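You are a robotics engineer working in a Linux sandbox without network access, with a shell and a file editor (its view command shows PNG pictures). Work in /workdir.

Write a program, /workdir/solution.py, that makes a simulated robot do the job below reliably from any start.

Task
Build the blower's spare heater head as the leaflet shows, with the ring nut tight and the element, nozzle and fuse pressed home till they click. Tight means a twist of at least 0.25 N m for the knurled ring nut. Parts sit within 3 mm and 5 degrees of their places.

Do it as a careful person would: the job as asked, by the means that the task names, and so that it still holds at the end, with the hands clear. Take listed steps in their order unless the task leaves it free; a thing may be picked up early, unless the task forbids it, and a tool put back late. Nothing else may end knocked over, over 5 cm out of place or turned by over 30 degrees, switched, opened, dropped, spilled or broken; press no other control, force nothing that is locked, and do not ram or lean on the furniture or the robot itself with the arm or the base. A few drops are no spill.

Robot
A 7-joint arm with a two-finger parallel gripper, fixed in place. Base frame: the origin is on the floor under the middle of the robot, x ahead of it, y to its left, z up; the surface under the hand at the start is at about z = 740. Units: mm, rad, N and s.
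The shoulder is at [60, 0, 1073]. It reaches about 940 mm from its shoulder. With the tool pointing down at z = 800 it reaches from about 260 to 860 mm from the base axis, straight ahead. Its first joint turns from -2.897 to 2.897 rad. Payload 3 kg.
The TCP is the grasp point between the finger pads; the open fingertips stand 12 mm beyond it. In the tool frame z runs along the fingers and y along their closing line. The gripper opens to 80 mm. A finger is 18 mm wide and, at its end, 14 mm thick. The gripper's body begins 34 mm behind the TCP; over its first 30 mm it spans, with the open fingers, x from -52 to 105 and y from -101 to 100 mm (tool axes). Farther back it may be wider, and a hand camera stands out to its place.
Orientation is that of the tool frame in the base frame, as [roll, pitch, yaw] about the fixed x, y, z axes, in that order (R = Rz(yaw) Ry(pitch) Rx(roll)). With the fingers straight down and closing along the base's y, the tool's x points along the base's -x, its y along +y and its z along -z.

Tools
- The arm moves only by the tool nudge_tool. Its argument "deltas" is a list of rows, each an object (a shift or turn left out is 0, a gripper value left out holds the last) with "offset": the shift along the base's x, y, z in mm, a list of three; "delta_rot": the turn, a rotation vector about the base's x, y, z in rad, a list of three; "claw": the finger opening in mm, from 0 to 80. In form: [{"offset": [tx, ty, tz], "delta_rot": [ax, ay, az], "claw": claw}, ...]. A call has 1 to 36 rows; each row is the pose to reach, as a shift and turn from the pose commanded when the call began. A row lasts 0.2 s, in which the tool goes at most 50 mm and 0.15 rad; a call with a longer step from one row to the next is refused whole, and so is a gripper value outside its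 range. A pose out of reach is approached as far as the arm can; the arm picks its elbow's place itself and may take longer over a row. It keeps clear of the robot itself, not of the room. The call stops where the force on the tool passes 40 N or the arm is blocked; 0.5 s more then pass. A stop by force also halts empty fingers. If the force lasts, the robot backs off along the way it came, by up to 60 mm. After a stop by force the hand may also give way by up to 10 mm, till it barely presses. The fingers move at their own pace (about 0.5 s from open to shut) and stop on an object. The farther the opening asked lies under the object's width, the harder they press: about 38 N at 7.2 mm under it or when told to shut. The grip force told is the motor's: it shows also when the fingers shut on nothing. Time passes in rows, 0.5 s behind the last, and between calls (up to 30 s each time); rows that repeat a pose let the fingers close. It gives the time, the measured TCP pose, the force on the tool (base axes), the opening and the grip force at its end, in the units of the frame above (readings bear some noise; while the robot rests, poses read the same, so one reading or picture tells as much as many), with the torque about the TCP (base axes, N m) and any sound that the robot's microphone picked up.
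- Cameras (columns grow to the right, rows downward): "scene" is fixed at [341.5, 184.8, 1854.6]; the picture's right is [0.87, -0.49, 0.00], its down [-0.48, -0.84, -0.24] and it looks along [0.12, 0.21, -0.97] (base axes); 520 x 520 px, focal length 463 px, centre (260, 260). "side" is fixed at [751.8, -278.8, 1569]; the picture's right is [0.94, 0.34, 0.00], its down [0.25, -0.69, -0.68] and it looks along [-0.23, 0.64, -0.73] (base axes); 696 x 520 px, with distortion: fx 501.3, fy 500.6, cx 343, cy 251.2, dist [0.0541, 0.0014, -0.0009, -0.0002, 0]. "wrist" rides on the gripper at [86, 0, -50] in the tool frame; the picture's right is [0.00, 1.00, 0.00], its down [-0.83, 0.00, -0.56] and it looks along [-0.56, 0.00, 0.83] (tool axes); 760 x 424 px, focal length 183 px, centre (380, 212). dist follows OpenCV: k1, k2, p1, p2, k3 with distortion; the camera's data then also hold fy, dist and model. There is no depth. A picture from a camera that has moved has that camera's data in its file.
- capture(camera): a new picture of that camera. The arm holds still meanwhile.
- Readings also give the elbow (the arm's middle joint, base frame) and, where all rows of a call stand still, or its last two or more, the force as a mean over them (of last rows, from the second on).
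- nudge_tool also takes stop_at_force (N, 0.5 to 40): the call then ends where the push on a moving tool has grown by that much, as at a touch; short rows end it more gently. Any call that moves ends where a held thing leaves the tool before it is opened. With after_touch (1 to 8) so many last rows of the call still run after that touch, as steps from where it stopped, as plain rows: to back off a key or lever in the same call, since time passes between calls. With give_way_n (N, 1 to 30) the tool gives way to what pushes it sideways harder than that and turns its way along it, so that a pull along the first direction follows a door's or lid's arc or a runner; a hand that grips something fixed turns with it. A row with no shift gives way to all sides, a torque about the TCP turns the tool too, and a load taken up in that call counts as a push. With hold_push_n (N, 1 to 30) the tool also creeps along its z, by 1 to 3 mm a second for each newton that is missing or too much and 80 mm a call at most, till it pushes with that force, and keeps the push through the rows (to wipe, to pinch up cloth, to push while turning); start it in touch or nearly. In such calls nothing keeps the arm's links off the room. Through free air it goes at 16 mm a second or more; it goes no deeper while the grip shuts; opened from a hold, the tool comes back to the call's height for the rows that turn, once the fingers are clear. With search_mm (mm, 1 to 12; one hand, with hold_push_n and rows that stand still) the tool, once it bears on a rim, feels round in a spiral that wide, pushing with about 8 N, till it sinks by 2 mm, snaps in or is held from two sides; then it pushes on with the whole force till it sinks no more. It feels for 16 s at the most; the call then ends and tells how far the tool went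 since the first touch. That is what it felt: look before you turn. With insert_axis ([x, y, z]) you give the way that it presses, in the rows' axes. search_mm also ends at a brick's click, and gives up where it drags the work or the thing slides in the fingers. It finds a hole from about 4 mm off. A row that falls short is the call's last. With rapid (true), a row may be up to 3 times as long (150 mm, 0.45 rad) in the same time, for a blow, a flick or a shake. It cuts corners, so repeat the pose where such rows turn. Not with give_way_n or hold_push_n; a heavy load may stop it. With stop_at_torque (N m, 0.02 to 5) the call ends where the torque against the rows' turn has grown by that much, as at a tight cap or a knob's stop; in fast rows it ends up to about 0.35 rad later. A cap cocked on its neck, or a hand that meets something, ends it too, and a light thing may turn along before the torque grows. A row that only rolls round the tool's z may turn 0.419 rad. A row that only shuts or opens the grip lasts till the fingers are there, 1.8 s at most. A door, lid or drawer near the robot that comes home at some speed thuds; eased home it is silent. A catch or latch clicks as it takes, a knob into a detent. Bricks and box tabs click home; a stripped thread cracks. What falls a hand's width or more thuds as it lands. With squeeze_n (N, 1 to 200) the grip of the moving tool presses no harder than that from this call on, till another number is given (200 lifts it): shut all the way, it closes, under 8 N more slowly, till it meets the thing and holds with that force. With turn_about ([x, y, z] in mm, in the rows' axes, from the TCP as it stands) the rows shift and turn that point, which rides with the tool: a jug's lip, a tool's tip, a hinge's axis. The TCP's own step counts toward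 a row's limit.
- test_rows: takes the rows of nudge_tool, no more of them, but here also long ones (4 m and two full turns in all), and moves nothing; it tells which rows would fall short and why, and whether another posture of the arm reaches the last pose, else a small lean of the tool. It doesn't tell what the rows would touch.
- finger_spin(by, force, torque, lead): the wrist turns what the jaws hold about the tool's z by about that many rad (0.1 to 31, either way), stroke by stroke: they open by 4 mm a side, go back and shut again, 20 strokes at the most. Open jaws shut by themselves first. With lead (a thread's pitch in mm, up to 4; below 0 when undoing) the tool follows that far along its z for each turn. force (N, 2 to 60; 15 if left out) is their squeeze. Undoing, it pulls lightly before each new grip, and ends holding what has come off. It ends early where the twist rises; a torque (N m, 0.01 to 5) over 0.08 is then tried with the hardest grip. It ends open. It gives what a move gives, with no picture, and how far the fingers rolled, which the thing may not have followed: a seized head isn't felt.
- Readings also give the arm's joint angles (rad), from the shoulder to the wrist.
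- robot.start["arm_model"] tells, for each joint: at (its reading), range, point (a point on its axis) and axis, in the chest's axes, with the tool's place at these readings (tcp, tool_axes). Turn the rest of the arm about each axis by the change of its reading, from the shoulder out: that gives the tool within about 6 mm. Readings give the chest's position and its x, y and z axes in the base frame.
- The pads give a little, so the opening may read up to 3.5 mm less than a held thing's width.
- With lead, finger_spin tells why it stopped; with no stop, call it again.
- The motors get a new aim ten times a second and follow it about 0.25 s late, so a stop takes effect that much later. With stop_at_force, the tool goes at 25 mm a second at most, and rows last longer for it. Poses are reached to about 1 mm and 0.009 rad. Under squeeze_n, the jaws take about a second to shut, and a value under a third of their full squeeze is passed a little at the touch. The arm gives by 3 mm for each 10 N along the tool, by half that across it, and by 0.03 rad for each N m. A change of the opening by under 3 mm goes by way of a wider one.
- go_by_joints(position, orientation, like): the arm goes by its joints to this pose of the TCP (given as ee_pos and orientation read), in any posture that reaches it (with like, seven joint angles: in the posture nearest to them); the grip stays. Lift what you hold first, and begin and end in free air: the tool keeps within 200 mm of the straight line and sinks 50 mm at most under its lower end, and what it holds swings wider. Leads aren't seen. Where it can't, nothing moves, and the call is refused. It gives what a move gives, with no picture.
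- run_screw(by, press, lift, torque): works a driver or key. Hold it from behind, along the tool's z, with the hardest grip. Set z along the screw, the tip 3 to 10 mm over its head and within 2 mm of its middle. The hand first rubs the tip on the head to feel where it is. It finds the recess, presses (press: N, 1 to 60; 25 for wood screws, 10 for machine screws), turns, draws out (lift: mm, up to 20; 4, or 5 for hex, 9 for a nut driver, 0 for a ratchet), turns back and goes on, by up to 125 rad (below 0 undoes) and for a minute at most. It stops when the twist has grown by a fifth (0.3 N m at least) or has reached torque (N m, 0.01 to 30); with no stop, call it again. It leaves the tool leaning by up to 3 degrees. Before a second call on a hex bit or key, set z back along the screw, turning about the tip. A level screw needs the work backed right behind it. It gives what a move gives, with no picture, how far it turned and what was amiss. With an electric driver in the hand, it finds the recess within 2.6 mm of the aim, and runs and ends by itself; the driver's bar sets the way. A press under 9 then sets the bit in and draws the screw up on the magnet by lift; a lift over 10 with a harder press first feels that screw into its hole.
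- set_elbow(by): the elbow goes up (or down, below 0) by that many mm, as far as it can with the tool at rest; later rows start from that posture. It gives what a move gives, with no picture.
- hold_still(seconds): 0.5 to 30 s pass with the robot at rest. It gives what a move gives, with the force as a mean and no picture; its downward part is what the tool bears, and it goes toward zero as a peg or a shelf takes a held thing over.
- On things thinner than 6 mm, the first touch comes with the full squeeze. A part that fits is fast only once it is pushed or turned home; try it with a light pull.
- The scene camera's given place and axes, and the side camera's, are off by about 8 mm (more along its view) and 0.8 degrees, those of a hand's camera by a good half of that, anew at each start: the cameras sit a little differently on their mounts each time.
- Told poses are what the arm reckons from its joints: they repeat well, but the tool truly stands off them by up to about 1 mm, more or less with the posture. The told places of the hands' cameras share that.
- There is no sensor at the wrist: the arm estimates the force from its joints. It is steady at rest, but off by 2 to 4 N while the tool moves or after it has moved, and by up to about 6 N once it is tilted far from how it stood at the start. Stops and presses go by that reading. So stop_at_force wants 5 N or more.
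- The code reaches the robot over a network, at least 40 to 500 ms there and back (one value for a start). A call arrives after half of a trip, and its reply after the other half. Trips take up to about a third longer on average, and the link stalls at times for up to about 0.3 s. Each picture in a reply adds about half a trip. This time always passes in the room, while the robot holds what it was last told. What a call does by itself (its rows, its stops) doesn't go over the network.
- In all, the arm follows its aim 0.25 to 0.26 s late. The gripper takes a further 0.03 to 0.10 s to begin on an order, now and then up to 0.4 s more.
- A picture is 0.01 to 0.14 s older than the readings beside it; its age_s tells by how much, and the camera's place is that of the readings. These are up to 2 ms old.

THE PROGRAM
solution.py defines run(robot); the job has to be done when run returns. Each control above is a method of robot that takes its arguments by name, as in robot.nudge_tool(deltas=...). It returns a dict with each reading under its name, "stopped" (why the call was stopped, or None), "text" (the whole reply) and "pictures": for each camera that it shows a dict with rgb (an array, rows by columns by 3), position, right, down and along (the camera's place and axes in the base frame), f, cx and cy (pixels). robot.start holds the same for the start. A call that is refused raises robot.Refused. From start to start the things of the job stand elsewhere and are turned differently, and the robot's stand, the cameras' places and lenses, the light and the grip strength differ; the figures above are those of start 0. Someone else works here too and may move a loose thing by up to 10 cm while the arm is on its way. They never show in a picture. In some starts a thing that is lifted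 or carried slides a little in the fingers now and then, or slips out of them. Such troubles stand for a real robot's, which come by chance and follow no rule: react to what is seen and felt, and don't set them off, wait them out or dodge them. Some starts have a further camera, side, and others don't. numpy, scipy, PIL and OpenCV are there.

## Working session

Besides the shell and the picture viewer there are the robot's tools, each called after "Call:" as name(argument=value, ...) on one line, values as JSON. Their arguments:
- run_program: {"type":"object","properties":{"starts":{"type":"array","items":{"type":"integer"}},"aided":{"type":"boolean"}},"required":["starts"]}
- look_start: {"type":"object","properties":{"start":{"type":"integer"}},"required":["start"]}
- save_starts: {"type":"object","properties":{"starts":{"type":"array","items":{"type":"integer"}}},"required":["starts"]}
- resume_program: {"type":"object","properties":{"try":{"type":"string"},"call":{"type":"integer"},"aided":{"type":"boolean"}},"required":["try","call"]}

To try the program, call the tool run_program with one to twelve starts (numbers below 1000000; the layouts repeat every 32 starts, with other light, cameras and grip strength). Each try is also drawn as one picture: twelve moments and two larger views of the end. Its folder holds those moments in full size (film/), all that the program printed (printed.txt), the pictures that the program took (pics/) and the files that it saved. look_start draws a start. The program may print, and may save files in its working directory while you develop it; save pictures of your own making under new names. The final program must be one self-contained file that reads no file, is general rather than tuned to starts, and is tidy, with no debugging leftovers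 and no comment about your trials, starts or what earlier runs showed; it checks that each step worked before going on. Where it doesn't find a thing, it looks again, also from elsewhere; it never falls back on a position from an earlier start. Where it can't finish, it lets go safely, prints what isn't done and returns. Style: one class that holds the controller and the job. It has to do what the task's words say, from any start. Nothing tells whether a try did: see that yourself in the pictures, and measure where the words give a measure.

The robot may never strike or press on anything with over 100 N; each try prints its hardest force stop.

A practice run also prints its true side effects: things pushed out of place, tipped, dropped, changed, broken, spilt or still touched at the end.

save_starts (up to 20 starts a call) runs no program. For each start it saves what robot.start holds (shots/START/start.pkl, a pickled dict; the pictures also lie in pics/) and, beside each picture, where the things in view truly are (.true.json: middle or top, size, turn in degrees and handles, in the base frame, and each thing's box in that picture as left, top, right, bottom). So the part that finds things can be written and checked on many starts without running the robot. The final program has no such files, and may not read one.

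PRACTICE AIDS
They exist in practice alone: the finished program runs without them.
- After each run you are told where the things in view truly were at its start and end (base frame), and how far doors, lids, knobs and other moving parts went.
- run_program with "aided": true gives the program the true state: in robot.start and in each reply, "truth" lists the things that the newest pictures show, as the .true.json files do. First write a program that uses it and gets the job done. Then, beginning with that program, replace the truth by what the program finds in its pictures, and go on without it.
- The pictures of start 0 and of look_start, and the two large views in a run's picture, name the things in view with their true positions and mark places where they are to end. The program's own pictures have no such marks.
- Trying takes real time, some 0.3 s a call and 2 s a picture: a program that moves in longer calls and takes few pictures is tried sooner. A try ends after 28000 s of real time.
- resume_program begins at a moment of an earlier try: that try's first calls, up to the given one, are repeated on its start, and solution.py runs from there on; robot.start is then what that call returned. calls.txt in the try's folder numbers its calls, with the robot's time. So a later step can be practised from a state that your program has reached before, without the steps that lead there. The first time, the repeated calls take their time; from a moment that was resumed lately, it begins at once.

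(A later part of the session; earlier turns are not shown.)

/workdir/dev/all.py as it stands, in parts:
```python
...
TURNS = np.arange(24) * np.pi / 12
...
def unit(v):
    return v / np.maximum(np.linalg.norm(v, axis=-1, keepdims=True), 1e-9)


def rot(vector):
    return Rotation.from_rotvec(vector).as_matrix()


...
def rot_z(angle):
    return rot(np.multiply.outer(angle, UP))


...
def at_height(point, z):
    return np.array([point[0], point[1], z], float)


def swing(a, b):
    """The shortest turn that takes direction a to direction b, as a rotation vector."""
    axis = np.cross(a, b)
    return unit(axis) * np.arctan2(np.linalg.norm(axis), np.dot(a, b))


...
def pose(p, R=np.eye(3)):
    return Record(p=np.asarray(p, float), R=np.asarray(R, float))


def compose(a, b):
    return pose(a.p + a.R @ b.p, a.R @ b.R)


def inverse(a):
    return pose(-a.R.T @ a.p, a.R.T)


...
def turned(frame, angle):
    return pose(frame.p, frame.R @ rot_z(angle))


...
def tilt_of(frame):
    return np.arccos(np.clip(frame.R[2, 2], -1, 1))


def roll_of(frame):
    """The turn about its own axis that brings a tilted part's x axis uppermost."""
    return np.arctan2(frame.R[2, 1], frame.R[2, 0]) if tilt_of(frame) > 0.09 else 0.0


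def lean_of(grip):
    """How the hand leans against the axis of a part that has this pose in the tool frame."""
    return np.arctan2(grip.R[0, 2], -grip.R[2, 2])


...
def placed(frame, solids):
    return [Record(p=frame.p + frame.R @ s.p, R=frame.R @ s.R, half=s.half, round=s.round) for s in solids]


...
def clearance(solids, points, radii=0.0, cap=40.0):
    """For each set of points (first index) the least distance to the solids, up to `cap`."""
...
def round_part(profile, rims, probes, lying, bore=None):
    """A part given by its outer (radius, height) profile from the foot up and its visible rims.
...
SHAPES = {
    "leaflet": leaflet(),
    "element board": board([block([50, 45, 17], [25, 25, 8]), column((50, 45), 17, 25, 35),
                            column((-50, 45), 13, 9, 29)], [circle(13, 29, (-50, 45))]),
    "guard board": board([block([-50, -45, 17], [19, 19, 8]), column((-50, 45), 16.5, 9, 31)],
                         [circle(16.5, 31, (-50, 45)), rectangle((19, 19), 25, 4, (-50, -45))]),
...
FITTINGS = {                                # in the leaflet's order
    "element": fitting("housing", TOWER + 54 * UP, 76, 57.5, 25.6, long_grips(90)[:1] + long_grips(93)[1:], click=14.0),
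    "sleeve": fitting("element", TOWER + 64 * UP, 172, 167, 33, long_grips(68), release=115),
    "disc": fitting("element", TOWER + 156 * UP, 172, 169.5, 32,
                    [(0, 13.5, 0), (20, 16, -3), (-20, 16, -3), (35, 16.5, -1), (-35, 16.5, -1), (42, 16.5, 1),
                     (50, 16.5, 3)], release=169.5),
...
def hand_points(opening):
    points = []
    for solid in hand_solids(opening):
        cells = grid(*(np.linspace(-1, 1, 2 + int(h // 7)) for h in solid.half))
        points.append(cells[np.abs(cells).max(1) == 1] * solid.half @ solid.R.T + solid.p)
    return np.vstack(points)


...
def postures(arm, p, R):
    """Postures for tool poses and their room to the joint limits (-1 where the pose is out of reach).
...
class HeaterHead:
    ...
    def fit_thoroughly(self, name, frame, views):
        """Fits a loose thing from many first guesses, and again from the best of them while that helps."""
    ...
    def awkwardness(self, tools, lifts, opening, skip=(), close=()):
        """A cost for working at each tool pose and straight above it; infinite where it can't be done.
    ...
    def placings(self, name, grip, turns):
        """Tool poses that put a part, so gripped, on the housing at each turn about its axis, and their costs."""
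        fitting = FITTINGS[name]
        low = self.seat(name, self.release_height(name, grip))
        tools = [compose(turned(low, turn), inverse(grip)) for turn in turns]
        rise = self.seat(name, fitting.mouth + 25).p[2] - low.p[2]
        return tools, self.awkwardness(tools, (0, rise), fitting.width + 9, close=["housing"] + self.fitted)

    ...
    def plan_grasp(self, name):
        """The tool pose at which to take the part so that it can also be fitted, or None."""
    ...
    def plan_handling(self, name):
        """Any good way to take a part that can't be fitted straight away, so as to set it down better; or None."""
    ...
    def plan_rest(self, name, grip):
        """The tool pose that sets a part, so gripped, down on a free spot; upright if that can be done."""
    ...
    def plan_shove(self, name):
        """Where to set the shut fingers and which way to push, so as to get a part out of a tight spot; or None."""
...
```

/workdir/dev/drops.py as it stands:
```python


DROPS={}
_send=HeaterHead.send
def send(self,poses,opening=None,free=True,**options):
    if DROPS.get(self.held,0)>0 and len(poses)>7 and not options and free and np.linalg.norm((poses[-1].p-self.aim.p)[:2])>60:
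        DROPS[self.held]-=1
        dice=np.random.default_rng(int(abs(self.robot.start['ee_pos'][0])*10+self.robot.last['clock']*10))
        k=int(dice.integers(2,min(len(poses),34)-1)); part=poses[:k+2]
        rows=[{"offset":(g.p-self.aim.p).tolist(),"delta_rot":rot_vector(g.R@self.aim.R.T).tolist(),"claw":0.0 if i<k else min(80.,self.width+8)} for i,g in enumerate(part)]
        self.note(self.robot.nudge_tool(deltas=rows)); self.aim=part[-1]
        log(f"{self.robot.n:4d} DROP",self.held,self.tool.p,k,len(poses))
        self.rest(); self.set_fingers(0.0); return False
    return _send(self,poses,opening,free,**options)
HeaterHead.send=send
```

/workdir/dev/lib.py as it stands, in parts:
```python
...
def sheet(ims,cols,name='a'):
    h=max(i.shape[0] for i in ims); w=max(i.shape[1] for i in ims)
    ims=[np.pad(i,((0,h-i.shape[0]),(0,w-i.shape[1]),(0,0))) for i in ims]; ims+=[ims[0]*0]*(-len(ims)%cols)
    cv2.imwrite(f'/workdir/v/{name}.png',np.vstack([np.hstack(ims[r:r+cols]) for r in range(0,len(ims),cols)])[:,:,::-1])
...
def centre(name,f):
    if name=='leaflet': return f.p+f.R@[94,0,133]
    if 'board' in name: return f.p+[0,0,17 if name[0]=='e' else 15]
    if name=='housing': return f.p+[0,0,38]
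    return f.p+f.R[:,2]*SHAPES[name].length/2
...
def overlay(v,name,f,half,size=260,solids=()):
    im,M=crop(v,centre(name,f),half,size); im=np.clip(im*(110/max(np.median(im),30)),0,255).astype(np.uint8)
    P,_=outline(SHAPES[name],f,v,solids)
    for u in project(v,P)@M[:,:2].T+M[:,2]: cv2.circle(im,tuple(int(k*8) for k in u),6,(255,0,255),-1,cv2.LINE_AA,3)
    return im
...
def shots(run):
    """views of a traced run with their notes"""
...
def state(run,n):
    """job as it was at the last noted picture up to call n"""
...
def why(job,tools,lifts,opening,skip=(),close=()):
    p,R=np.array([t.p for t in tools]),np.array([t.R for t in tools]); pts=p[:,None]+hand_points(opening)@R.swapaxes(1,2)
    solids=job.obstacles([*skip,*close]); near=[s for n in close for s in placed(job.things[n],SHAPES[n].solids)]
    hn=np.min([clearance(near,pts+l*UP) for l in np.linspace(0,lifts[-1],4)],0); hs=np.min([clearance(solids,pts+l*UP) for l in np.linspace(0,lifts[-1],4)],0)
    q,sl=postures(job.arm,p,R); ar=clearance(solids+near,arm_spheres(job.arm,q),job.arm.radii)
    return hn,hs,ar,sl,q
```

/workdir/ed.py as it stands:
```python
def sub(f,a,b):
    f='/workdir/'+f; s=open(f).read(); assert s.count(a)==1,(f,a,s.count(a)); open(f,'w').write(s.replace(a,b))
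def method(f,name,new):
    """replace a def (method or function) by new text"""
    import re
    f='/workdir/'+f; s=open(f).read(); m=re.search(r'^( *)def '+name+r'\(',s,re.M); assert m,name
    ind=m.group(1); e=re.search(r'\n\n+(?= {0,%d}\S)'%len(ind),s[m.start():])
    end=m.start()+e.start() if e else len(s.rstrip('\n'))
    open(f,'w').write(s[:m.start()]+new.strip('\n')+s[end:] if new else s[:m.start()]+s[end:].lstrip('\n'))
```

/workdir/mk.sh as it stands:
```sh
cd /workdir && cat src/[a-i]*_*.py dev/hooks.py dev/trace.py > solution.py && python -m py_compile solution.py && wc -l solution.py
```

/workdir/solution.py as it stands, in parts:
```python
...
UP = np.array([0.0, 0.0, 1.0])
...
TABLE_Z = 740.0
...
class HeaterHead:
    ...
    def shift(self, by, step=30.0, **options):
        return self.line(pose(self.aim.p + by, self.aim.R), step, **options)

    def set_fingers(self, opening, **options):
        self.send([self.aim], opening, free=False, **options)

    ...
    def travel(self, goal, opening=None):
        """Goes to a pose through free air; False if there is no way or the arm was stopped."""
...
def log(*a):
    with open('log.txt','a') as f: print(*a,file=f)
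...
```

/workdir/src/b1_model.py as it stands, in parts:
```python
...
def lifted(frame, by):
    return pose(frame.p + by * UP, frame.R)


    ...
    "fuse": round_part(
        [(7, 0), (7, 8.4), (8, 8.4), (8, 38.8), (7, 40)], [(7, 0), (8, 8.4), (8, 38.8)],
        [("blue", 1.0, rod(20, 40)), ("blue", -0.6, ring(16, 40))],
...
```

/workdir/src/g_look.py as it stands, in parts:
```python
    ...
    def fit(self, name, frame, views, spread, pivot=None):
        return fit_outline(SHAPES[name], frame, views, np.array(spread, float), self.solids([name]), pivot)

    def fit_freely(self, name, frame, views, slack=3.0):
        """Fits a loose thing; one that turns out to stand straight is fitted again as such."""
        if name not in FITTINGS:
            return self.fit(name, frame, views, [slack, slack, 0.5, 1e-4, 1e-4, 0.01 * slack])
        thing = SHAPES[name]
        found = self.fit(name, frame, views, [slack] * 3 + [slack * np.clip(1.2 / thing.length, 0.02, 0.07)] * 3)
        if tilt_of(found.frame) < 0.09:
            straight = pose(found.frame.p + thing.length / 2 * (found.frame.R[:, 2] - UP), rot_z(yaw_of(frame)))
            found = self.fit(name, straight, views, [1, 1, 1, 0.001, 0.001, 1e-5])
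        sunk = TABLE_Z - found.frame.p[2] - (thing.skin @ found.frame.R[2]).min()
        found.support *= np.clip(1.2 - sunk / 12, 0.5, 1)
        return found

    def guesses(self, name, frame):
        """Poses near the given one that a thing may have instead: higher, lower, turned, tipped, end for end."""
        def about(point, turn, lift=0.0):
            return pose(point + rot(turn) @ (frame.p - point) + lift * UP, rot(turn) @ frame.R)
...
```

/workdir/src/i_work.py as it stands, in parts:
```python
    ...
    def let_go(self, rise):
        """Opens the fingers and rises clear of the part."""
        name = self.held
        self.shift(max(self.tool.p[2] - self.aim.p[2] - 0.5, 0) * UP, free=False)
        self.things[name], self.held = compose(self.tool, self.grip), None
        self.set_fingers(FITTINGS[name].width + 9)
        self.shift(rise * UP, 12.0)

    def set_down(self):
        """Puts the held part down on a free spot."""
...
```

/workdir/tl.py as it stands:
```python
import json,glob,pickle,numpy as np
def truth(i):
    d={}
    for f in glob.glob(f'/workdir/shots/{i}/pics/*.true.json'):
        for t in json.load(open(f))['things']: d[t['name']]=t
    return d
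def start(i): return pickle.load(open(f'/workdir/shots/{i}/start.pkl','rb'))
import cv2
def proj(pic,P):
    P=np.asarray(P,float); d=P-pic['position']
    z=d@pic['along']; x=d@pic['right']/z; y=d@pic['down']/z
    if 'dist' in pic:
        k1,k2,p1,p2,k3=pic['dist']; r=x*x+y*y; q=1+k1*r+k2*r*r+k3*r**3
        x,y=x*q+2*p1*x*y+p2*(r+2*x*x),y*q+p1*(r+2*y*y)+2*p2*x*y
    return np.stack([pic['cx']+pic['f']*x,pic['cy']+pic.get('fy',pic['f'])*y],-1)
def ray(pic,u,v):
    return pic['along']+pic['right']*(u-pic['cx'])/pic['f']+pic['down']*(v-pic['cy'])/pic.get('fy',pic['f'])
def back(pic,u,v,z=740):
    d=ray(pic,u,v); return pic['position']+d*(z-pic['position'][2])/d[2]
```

View /workdir/v/a.png

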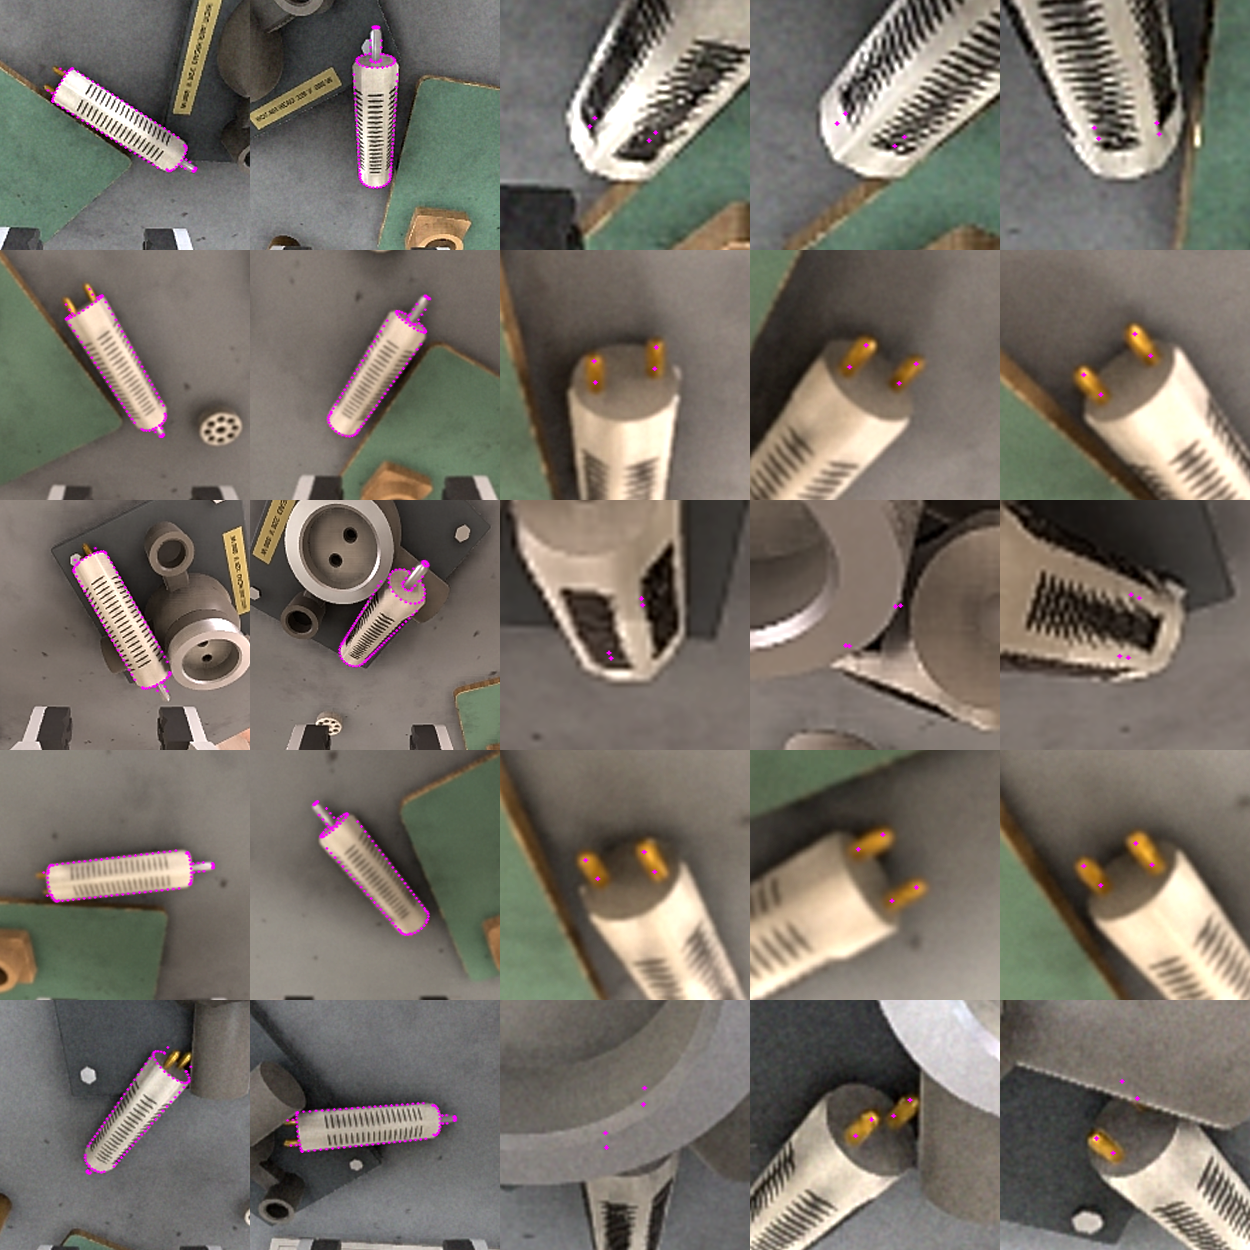

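```bash
cd /workdir && export OMP_NUM_THREADS=1 && cat > dev/t35.py <<'E'
exec(open('/workdir/dev/lib.py').read())
V=shots('024_start2'); k=max(i for i,v in enumerate(V) if v.n<=266); job=state('024_start2',266)
g=job.fit_thoroughly('nut',job.things['nut'],V[k-1:k+1]); print('nut',g.support,centre('nut',g.frame),np.degrees(tilt_of(g.frame)),V[k].truth['nut']['centre'],V[k].truth['nut']['tilt'])
job.last_seen['nut']=0; g=job.fit_thoroughly('nut',job.things['nut'],V[k-1:k+1]); print('nut',g.support,centre('nut',g.frame),np.degrees(tilt_of(g.frame)))
job=state('024_start2',657); t0=time.time(); print(job.things['fuse'].p,job.things['housing'].p); s=job.plan_shove('fuse'); print('shove',s and (s.tool.p,s.tool.R[:,2],s.by),time.time()-t0)
t0=time.time(); s=job.plan_handling('fuse'); print('handling',s and (s.tool.p,s.cost),time.time()-t0)
job=state('024_start19',382); t0=time.time(); s=job.plan_grasp('fuse'); print('grasp',s and (s.tool.p,s.tool.R[:,2],s.cost),time.time()-t0)
E
python dev/t35.py
```

```text
nut 0.6417462057516073 [588.96 224.2  751.3 ] 0.0037826769721513516 [589.0, 224.0, 750.0] 0
nut 0.6417462057516073 [588.96 224.2  751.3 ] 0.0037826769721513516
[638.43 319.69 747.06] [576.88 405.45 740.53]
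shove (array([586.74, 285.39, 757.32]), array([-0.22,  0.38, -0.9 ]), array([69.28, 40.  ,  0.  ])) 8.639392614364624
handling None 2.4281303882598877
grasp None 0.9981639385223389
```

```bash
cd /workdir && export OMP_NUM_THREADS=1 && cat > dev/t36.py <<'E'
exec(open('/workdir/dev/lib.py').read())
job=state('024_start19',382); f=job.things['fuse']; print(f.p,f.R[:,2],job.things['housing'].p)
t0=time.time(); s=job.plan_handling('fuse'); print('handling',s and (s.tool.p,s.tool.R[:,2],s.cost),time.time()-t0)
g=compose(inverse(s.tool),s.frame); print(g.p,np.degrees(lean_of(g))); r=job.plan_rest('fuse',g); print(r.tool.p,r.tool.R[:,2],r.cost,compose(r.tool,g).R[:,2])
E
python dev/t36.py; ./lg 025_start19 'take|set_down|END|plan_|insert' | tail -8; grep -n "def withdraw" -A9 src/i_work.py
```

```text
[ 570.14 -197.43  749.07] [-0.08  0.99 -0.09] [647.24 -26.85 740.83]
handling (array([ 568.67, -178.41,  754.42]), array([ 0.01, -0.09, -1.  ]), np.float64(6.153356408760763)) 4.788825750350952
[18.53  0.    7.  ] -89.99999999999999
[573.29 149.28 754.98] [-0. -0. -1.] 4.2361909606090205 [ 0.26  0.97 -0.  ]
400:    def withdraw(self):
401-        """Sets down what is held, opens the hand and takes it up out of the way."""
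402-        with contextlib.suppress(Trouble, self.robot.Refused):
403-            if self.held is not None:
404-                self.set_down()
405-            self.set_fingers(max(self.opening, self.width))
406-            self.travel(lifted(self.aim, np.clip(1050 - self.aim.p[2], 0, 150)))
407-
408-    def work(self):
409-        try:
```

```bash
cd /workdir && export OMP_NUM_THREADS=1 && cat dev/t28.py && cat > dev/t37.py <<'E'
exec(open('/workdir/dev/lib.py').read())
job=state('024_start19',382); f=job.things['fuse']; print(job.truth['fuse'])
for lv in (0,1):
  if lv: f=job.things['fuse']=pose(at_height(f.p,748),rot(swing(f.R[:,2],unit(f.R[:,2]*[1,1,0])))@f.R)
  for hand in FITTINGS['fuse'].hands:
    turns=TURNS+roll_of(f); tools=[compose(turned(f,t),hand) for t in turns]
    c=job.awkwardness(tools,(0,60),29,skip=['fuse']); k=np.argmin([t.R[2,2] for t in tools]); hn,hs,ar,sl,q=why(job,tools,(0,60),29,['fuse'])
    print(lv,round(np.degrees(lean_of(inverse(hand)))),hand.p,'take',c.min().round(1),'hs',hs[k].round(1),'sl',sl[k].round(2),'fit',job.placings('fuse',inverse(hand),turns)[1].min().round(1))
E
python dev/t37.py; ./lg 024_start19 . 370 400 | cut -c1-200
```

```text
exec(open('/workdir/dev/lib.py').read())
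job=state(sys.argv[1],int(sys.argv[2])); name=sys.argv[3]; F=FITTINGS[name]; f=job.things[name]
print('in table frame',compose(inverse(job.table),f).p,'table',job.table.p,np.degrees(yaw_of(job.table)),{n:compose(inverse(job.table),g).p[:2].round() for n,g in job.things.items()})
for hand in F.hands:
    tools=[compose(turned(f,t),hand) for t in TURNS]; c=job.awkwardness(tools,(0,60),job.approach_opening(name),skip=[name])
    hn,hs,ar,sl,q=why(job,tools,(0,60),job.approach_opening(name),skip=[name])
    print(f'{np.degrees(lean_of(inverse(hand))):4.0f}',' '.join(('S%.0f'%b if b<2.5 else 'J' if d<.04 else 'A' if r<5.5 else f'{x:.0f}' if x<99 else '?').rjust(2) for a,b,r,d,x in zip(hn,hs,ar,sl,c)))
    print('    place',job.placings(name,inverse(hand),TURNS)[1].min())
{'name': 'thermal fuse', 'centre': [569.0, -180.0, 748.0], 'size': [16.0, 16.0, 40.0], 'yaw': 4.0, 'tilt': 90, 'foot_top_z': [737.0, 759.0]}
0 50 [ 0.  0. 36.] take inf hs -28.1 sl 0.0 fit 0.0
0 60 [ 0.  0. 36.] take inf hs -10.5 sl -1.0 fit 0.0
0 -35 [ 0.  0. 36.] take inf hs -20.2 sl 0.92 fit 0.1
0 -45 [ 0.  0. 36.] take inf hs -10.0 sl 0.89 fit 0.1
0 40 [ 0.  0. 36.] take inf hs -44.7 sl 0.1 fit 0.0
0 -25 [ 0.  0. 36.] take inf hs -28.3 sl 0.95 fit 0.2
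0 -45 [-8.5  0.  35. ] take inf hs -6.6 sl 0.88 fit 0.1
0 -55 [-8.5  0.  35. ] take inf hs -2.3 sl 0.86 fit 0.1
0 70 [ 8.  0. 35.] take inf hs -0.7 sl -1.0 fit 0.0
0 74 [ 3.  0. 42.] take inf hs -6.0 sl -1.0 fit 0.0
1 50 [ 0.  0. 36.] take inf hs -17.3 sl -1.0 fit 0.0
1 60 [ 0.  0. 36.] take inf hs -6.9 sl -1.0 fit 0.0
1 -35 [ 0.  0. 36.] take inf hs -11.3 sl 0.9 fit 0.1
1 -45 [ 0.  0. 36.] take inf hs -6.8 sl 0.88 fit 0.1
1 40 [ 0.  0. 36.] take inf hs -34.4 sl 0.05 fit 0.0
1 -25 [ 0.  0. 36.] take inf hs -21.4 sl 0.93 fit 0.2
1 -45 [-8.5  0.  35. ] take inf hs -6.9 sl 0.87 fit 0.1
1 -55 [-8.5  0.  35. ] take inf hs 1.5 sl 0.85 fit 0.1
1 70 [ 8.  0. 35.] take inf hs 1.6 sl -1.0 fit 0.0
1 74 [ 3.  0. 42.] take inf hs -3.0 sl 0.12 fit 0.0
 370 762.7 press True z 944.9 foot [-1.51 -0.85 181.68] c2
 375 768.0 confirm True housing [647.2 -26.9 778.8] y10.4 t0.0 d[0.08 0.16 -0.] sup 0.52/101 Thousing [647 -28 778] y10 t0 [740 816]
 375 768.0 confirm True nozzle [634. -39.3 947.9] y10.4 t0.0 d[-0.22 0.26 0.03] sup 0.60/93 Tnozzle [634 -40 948] y145 t2 [921 974]
 375 768.0 insert nozzle True c2
 380 785.8 swing_joints True q[-0.32 0.39 0.03 2.29 -0.03 0.46 -1.93]
 382 787.0 inspect fuse [568.6 -177.6 747.3] y-152.1 t95.0 sup 0.54 Tfuse [569 -180 748] y4 t90 [737 759]
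 382 787.0 plan_handling fuse [18.53 -0. 8.5] ax-90.00 c6.4
 385 795.3 confirm True fuse [568.5 -177.5 747.3] y-152.1 t95.0 d[-0.07 0.08 0.] sup 0.58/72 Tfuse [569 -180 748] y4 t90 [737 759]
 391 805.8 measure_grip True w14.8 [18.49 -0. 8.68] ax-90.09 -> [21.4 -0. 7.07] ax-88.74 near 0.42/27 best 0.64 n9 fuse [568.3 -180.8 809.3] y-157.9 t93.7 Tfuse [568 -180 808] y5 t90 [797 819]
 391 805.8 take fuse True c6.4 w14.8 q[-0.3 0.41 -0.03 2.32 -0.12 0.33 -1.87]
 393 812.2 swing_joints True q[-0.94 0.47 -0.02 2.21 -0.02 0.46 -0.94]
 395 813.4 measure_grip True w14.8 [21.4 -0. 7.07] ax-88.74 -> [21.49 0. 7.06] ax-88.72 near 0.66/27 best 0.68 n8 fuse [369.9 -448.5 792.4] y90.3 t90.0 Tfuse [371 -449 791] y-85 t86 [778 804]
 >> 397 818.4 ["stopped in row 6: F
 400 822.7 set_down fuse [370.1 -448.9 750.6] y90.3 t90.0
END ['element' 'sleeve' 'disc' 'guard' 'nut' 'tightening' 'nozzle']
```

```bash
cd /workdir && export OMP_NUM_THREADS=1 && cat > dev/t37.py <<'E'
exec(open('/workdir/dev/lib.py').read())
job=state('024_start19',382); f=job.things['fuse']
f=job.things['fuse']=pose(at_height(f.p,748),rot(swing(f.R[:,2],unit(f.R[:,2]*[1,1,0])))@f.R)
print({n:g.p.round() for n,g in job.things.items()})
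for hand in FITTINGS['fuse'].hands[6:]:
    turns=TURNS+roll_of(f); tools=[compose(turned(f,t),hand) for t in turns]
    k=np.argmin([t.R[2,2] for t in tools]); t=tools[k]; P=t.p+hand_points(29)@t.R.T
    print(k,t.p,t.R[:,2],'low',P[:,2].min(),P[P[:,2].argmin()],[ (n,clearance(placed(g,SHAPES[n].solids),P[None])[0].round(1)) for n,g in job.things.items() if n!='fuse' and clearance(placed(g,SHAPES[n].solids),P[None])[0]<30], job.awkwardness([t],(0,60),29,skip=['fuse']))
E
python dev/t37.py
```

```text
{'leaflet': array([776., 294., 741.]), 'element board': array([585., 383., 740.]), 'guard board': array([ 597., -301.,  740.]), 'housing': array([647., -27., 741.]), 'fuse': array([ 570., -197.,  748.]), 'element': array([634., -40., 795.]), 'sleeve': array([635., -39., 805.]), 'disc': array([634., -39., 897.]), 'guard': array([634., -39., 817.]), 'nut': array([634., -39., 803.]), 'nozzle': array([634., -39., 922.])}
12 [ 567.45 -162.53  756.5 ] [ 0.05 -0.71 -0.71] low 741.6507575950825 [ 596.03 -162.45  741.65] [('guard board', np.float64(22.8)), ('housing', np.float64(-2.8)), ('element', np.float64(8.7)), ('sleeve', np.float64(4.9)), ('guard', np.float64(3.7)), ('nut', np.float64(-6.9))] [inf]
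12 [ 567.45 -162.53  756.5 ] [ 0.04 -0.57 -0.82] low 741.5079875413727 [ 595.83 -159.85  741.51] [('guard board', np.float64(22.9)), ('housing', np.float64(6.2)), ('element', np.float64(20.0)), ('sleeve', np.float64(16.1)), ('guard', np.float64(11.1)), ('nut', np.float64(6.7))] [inf]
0 [ 567.45 -162.53  756.  ] [ 0.03 -0.34 -0.94] low 741.645507260638 [ 538.7  -160.38  741.65] [('guard board', np.float64(24.4)), ('housing', np.float64(14.6))] [inf]
0 [ 566.91 -155.55  751.  ] [ 0.02 -0.27 -0.96] low 736.9841234463872 [ 538.08 -152.41  736.98] [('housing', np.float64(16.6))] [inf]
```

```bash
cd /workdir && export OMP_NUM_THREADS=1 && python - <<'E'
from ed import *
sub('src/g_look.py','''            found = self.fit(name, straight, views, [1, 1, 1, 0.001, 0.001, 1e-5])
''','''            found = self.fit(name, straight, views, [1, 1, 1, 0.001, 0.001, 1e-5])
        elif abs(found.frame.R[2, 2]) < 0.15:
            axis = found.frame.R[:, 2]
            level = unit(axis * [1, 1, 0])
            flat = pose(found.frame.p + thing.length / 2 * (axis - level), rot(swing(axis, level)) @ found.frame.R)
            flat = self.fit(name, flat, views, [1, 1, 1, 1e-4, 1e-4, 0.02])
            found = flat if flat.support > found.support - 0.04 else found
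''')
sub('src/g_look.py','one that turns out to stand straight is fitted again as such.','one that turns out to stand straight or lie flat is fitted again as such.')
E
cat > dev/t37.py <<'E'
exec(open('/workdir/dev/lib.py').read())
V=shots('024_start19'); k=max(i for i,v in enumerate(V) if v.n<=382); job=state('024_start19',382)
g=job.fit_thoroughly('fuse',job.things['fuse'],V[k-1:k+1]); print(g.support,centre('fuse',g.frame),np.degrees(tilt_of(g.frame)))
for name in FITTINGS:
    out=[]
    if name!='fuse': job.fitted=list(FITTINGS)[:list(FITTINGS).index(name)]; 
    keep=dict(job.things)
    if name!='fuse':
        for n in list(FITTINGS)[list(FITTINGS).index(name):]: job.things.pop(n,None)
    for yaw in TURNS[::3]:
        job.things[name]=pose([400,-380,740+SHAPES[name].radius],rot_z(yaw)@rot([0,np.pi/2,0])@rot_z(0.3)); s=job.plan_grasp(name)
        out.append(f'{s.cost:.1f}' if s else '-')
    print(name,out); job.things=keep
E
python dev/t37.py
```

```text
0.5366014690791537 [ 568.57 -177.6   747.47] 95.16442734929691
element ['2.5', '3.8', '1.9', '-', '2.0', '1.9', '-', '1.8']
sleeve ['1.3', '1.3', '1.4', '1.3', '0.8', '1.3', '1.4', '1.3']
disc ['-', '-', '-', '-', '-', '-', '-', '-']
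guard ['1.3', '1.6', '1.1', '1.8', '0.3', '1.2', '2.4', '1.3']
nut ['-', '0.5', '0.2', '0.1', '0.0', '0.1', '0.2', '0.2']
nozzle ['1.0', '1.1', '1.2', '1.3', '1.3', '1.2', '1.4', '1.1']
fuse ['1.7', '1.7', '1.8', '2.2', '2.0', '1.9', '2.0', '1.7']
```

```bash
cd /workdir && export OMP_NUM_THREADS=1 && cat > dev/t37.py <<'E'
exec(open('/workdir/dev/lib.py').read())
V=shots('024_start19'); k=max(i for i,v in enumerate(V) if v.n<=382); job=state('024_start19',382)
g=job.fit_thoroughly('fuse',job.things['fuse'],V[k-1:k+1]); f=g.frame; ax=unit(f.R[:,2]*[1,1,0])
t=pose(np.array([569,-180,748.])-20*ax,rot(swing(f.R[:,2],ax))@f.R); h=job.fit('fuse',t,V[k-1:k+1],[1,1,1,1e-4,1e-4,.02]); print(h.support,centre('fuse',h.frame))
sheet([overlay(v,'fuse',x,32,330) for x in (f,h.frame) for v in V[k-1:k+2]],3)
E
python dev/t37.py
```

```text
0.4863481551663894 [ 568.66 -178.52  747.63]
```

View /workdir/v/a.png

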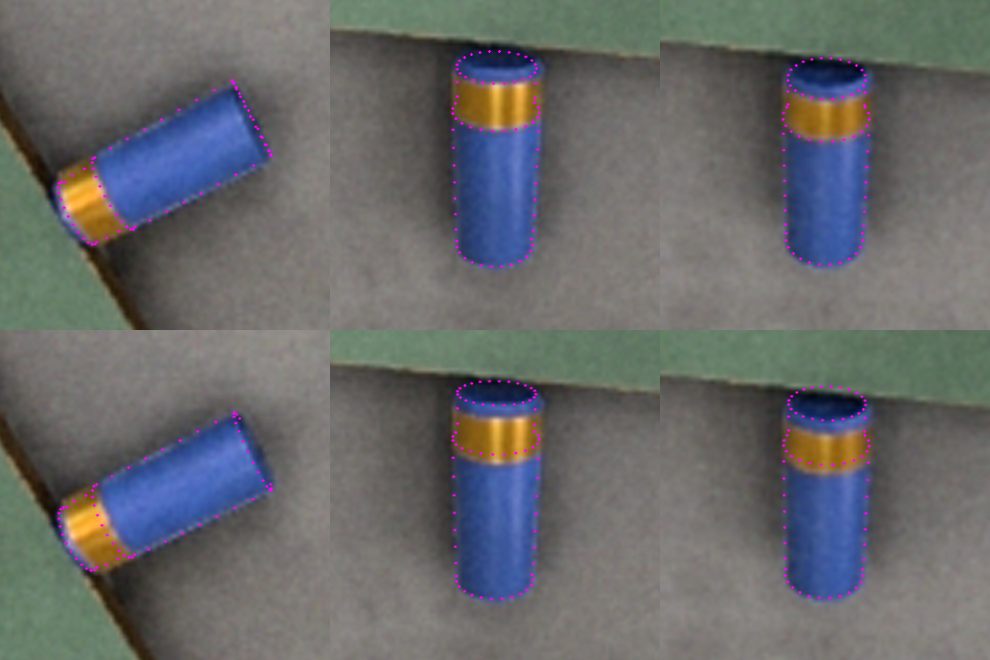

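```bash
cd /workdir && export OMP_NUM_THREADS=1 && cat > dev/t37.py <<'E'
exec(open('/workdir/dev/lib.py').read())
cases=[]
for r in ('024_start19','024_start18','024_start25','024_start2','024_start30','022_start1','022_start6','022_start8','022_start21'):
    try: V=shots(r)
    except Exception as e: continue
    for k,v in enumerate(V):
        if any(n.get('what')=='inspect' and n.get('name')=='fuse' for n in v.notes) and len([c for c in cases if c[0]==r])<2:
            cases.append((r,state(r,v.n),V[k-1:k+1]))
old=SHAPES['fuse']
for zb,rb,top in ((None,)*3,(9,8,0),(10,8,0),(11,8,0),(10,8.2,0),(10,8,1),(11,8,1)):
    if zb: SHAPES['fuse']=round_part([(7,0),(rb,1.2),(rb,zb),(8,zb),(8,38.8),(7,40)],[(rb,1.2),(rb,zb),(8,38.8)]+[(7,0),(7,40)]*top,old.probes,old.postures[1][2])
    out=[]
    for r,job,W in cases:
        g=job.fit_thoroughly('fuse',job.things['fuse'],W); t=W[1].truth['fuse']; out.append(f"{g.support:.2f}/{np.linalg.norm(centre('fuse',g.frame)-t['centre']):.1f}/{np.degrees(tilt_of(g.frame))-t['tilt']:.0f}")
    print(zb,rb,top,' '.join(out))
E
python dev/t37.py
```

```text
None None None 0.54/2.5/5 0.51/2.2/5 0.64/0.7/0 0.56/0.6/0 0.56/0.9/0 0.52/1.7/-0 0.55/0.8/0 0.50/0.9/0 0.61/0.7/0 0.60/1.5/0 0.60/1.5/0
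9 8 0 0.62/2.1/0 0.55/2.1/0 0.66/0.7/0 0.57/0.8/0 0.58/0.9/0 0.60/0.7/-0 0.56/0.6/0 0.52/0.9/0 0.64/0.6/0 0.61/1.5/0 0.61/2.1/0
10 8 0 0.62/1.8/0 0.54/1.9/-0 0.66/0.8/0 0.56/0.6/0 0.57/0.8/0 0.59/0.4/-0 0.57/0.4/0 0.52/0.9/0 0.63/0.7/0 0.61/1.6/0 0.61/1.6/0
11 8 0 0.56/1.6/0 0.48/1.5/-0 0.64/0.8/0 0.56/0.7/0 0.56/0.8/0 0.53/0.6/0 0.56/0.5/0 0.52/0.8/0 0.62/0.7/0 0.60/1.9/0 0.60/1.8/0
10 8.2 0 0.62/1.8/0 0.53/1.8/0 0.66/0.7/0 0.56/0.8/0 0.56/0.9/0 0.58/0.3/-0 0.56/0.5/0 0.50/0.9/0 0.62/0.6/0 0.60/1.5/0 0.61/2.2/0
10 8 1 0.59/1.5/0 0.51/1.7/0 0.63/0.7/0 0.55/0.6/0 0.58/0.9/0 0.57/0.3/-0 0.54/0.4/0 0.51/0.9/0 0.61/0.6/0 0.61/1.9/0 0.61/1.7/0
11 8 1 0.55/1.2/-0 0.48/1.5/-0 0.63/0.7/0 0.54/0.7/0 0.57/0.8/0 0.53/0.3/-0 0.53/0.4/0 0.51/0.9/0 0.60/0.6/0 0.61/1.9/0 0.61/1.9/0
```

```bash
cd /workdir && export OMP_NUM_THREADS=1 && python - <<'E'
from ed import *
sub('src/b1_model.py','[(7, 0), (7, 8.4), (8, 8.4), (8, 38.8), (7, 40)], [(7, 0), (8, 8.4), (8, 38.8)],','[(7, 0), (8, 1.2), (8, 38.8), (7, 40)], [(8, 1.2), (8, 9.7), (8, 38.8)],')
method('src/i_work.py','withdraw','''
    def withdraw(self):
        """Sets down what is held, opens the hand and takes it up out of the way."""
        with contextlib.suppress(Trouble, self.robot.Refused):
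            if self.held is not None:
                self.set_down()
        with contextlib.suppress(self.robot.Refused):
            if self.held is not None:
                self.shift((TABLE_Z - self.aim.p[2]) * UP, 5.0, stop_at_force=5, free=False)
                self.let_go(60.0)
            self.set_fingers(max(self.opening, self.width))
            self.travel(lifted(self.aim, np.clip(1050 - self.aim.p[2], 0, 150)))
''')
E
cat > dev/rnd.py <<'E'


_run=run
def run(robot):
    dice=np.random.default_rng(int(robot.start['pictures']['wrist']['rgb'].sum()))
    for name in dice.permutation(list(FITTINGS))[:3]: DROPS[str(name)]=1
    log('DROPS',DROPS); _run(robot)
E
python dev/t36.py; sh mk.sh && cat dev/drops.py dev/rnd.py >> solution.py && python -m py_compile solution.py
```

```text
[ 570.14 -197.43  749.07] [-0.08  0.99 -0.09] [647.24 -26.85 740.83]
handling (array([ 568.56, -176.95,  754.29]), array([ 0.01, -0.09, -1.  ]), np.float64(6.09377756763937)) 7.595980167388916
[20. -0.  7.] -89.99999999999999
[574.37 153.3  754.98] [-0. -0. -1.] 4.235527135316196 [ 0.26  0.97 -0.  ]
2064 solution.py
```

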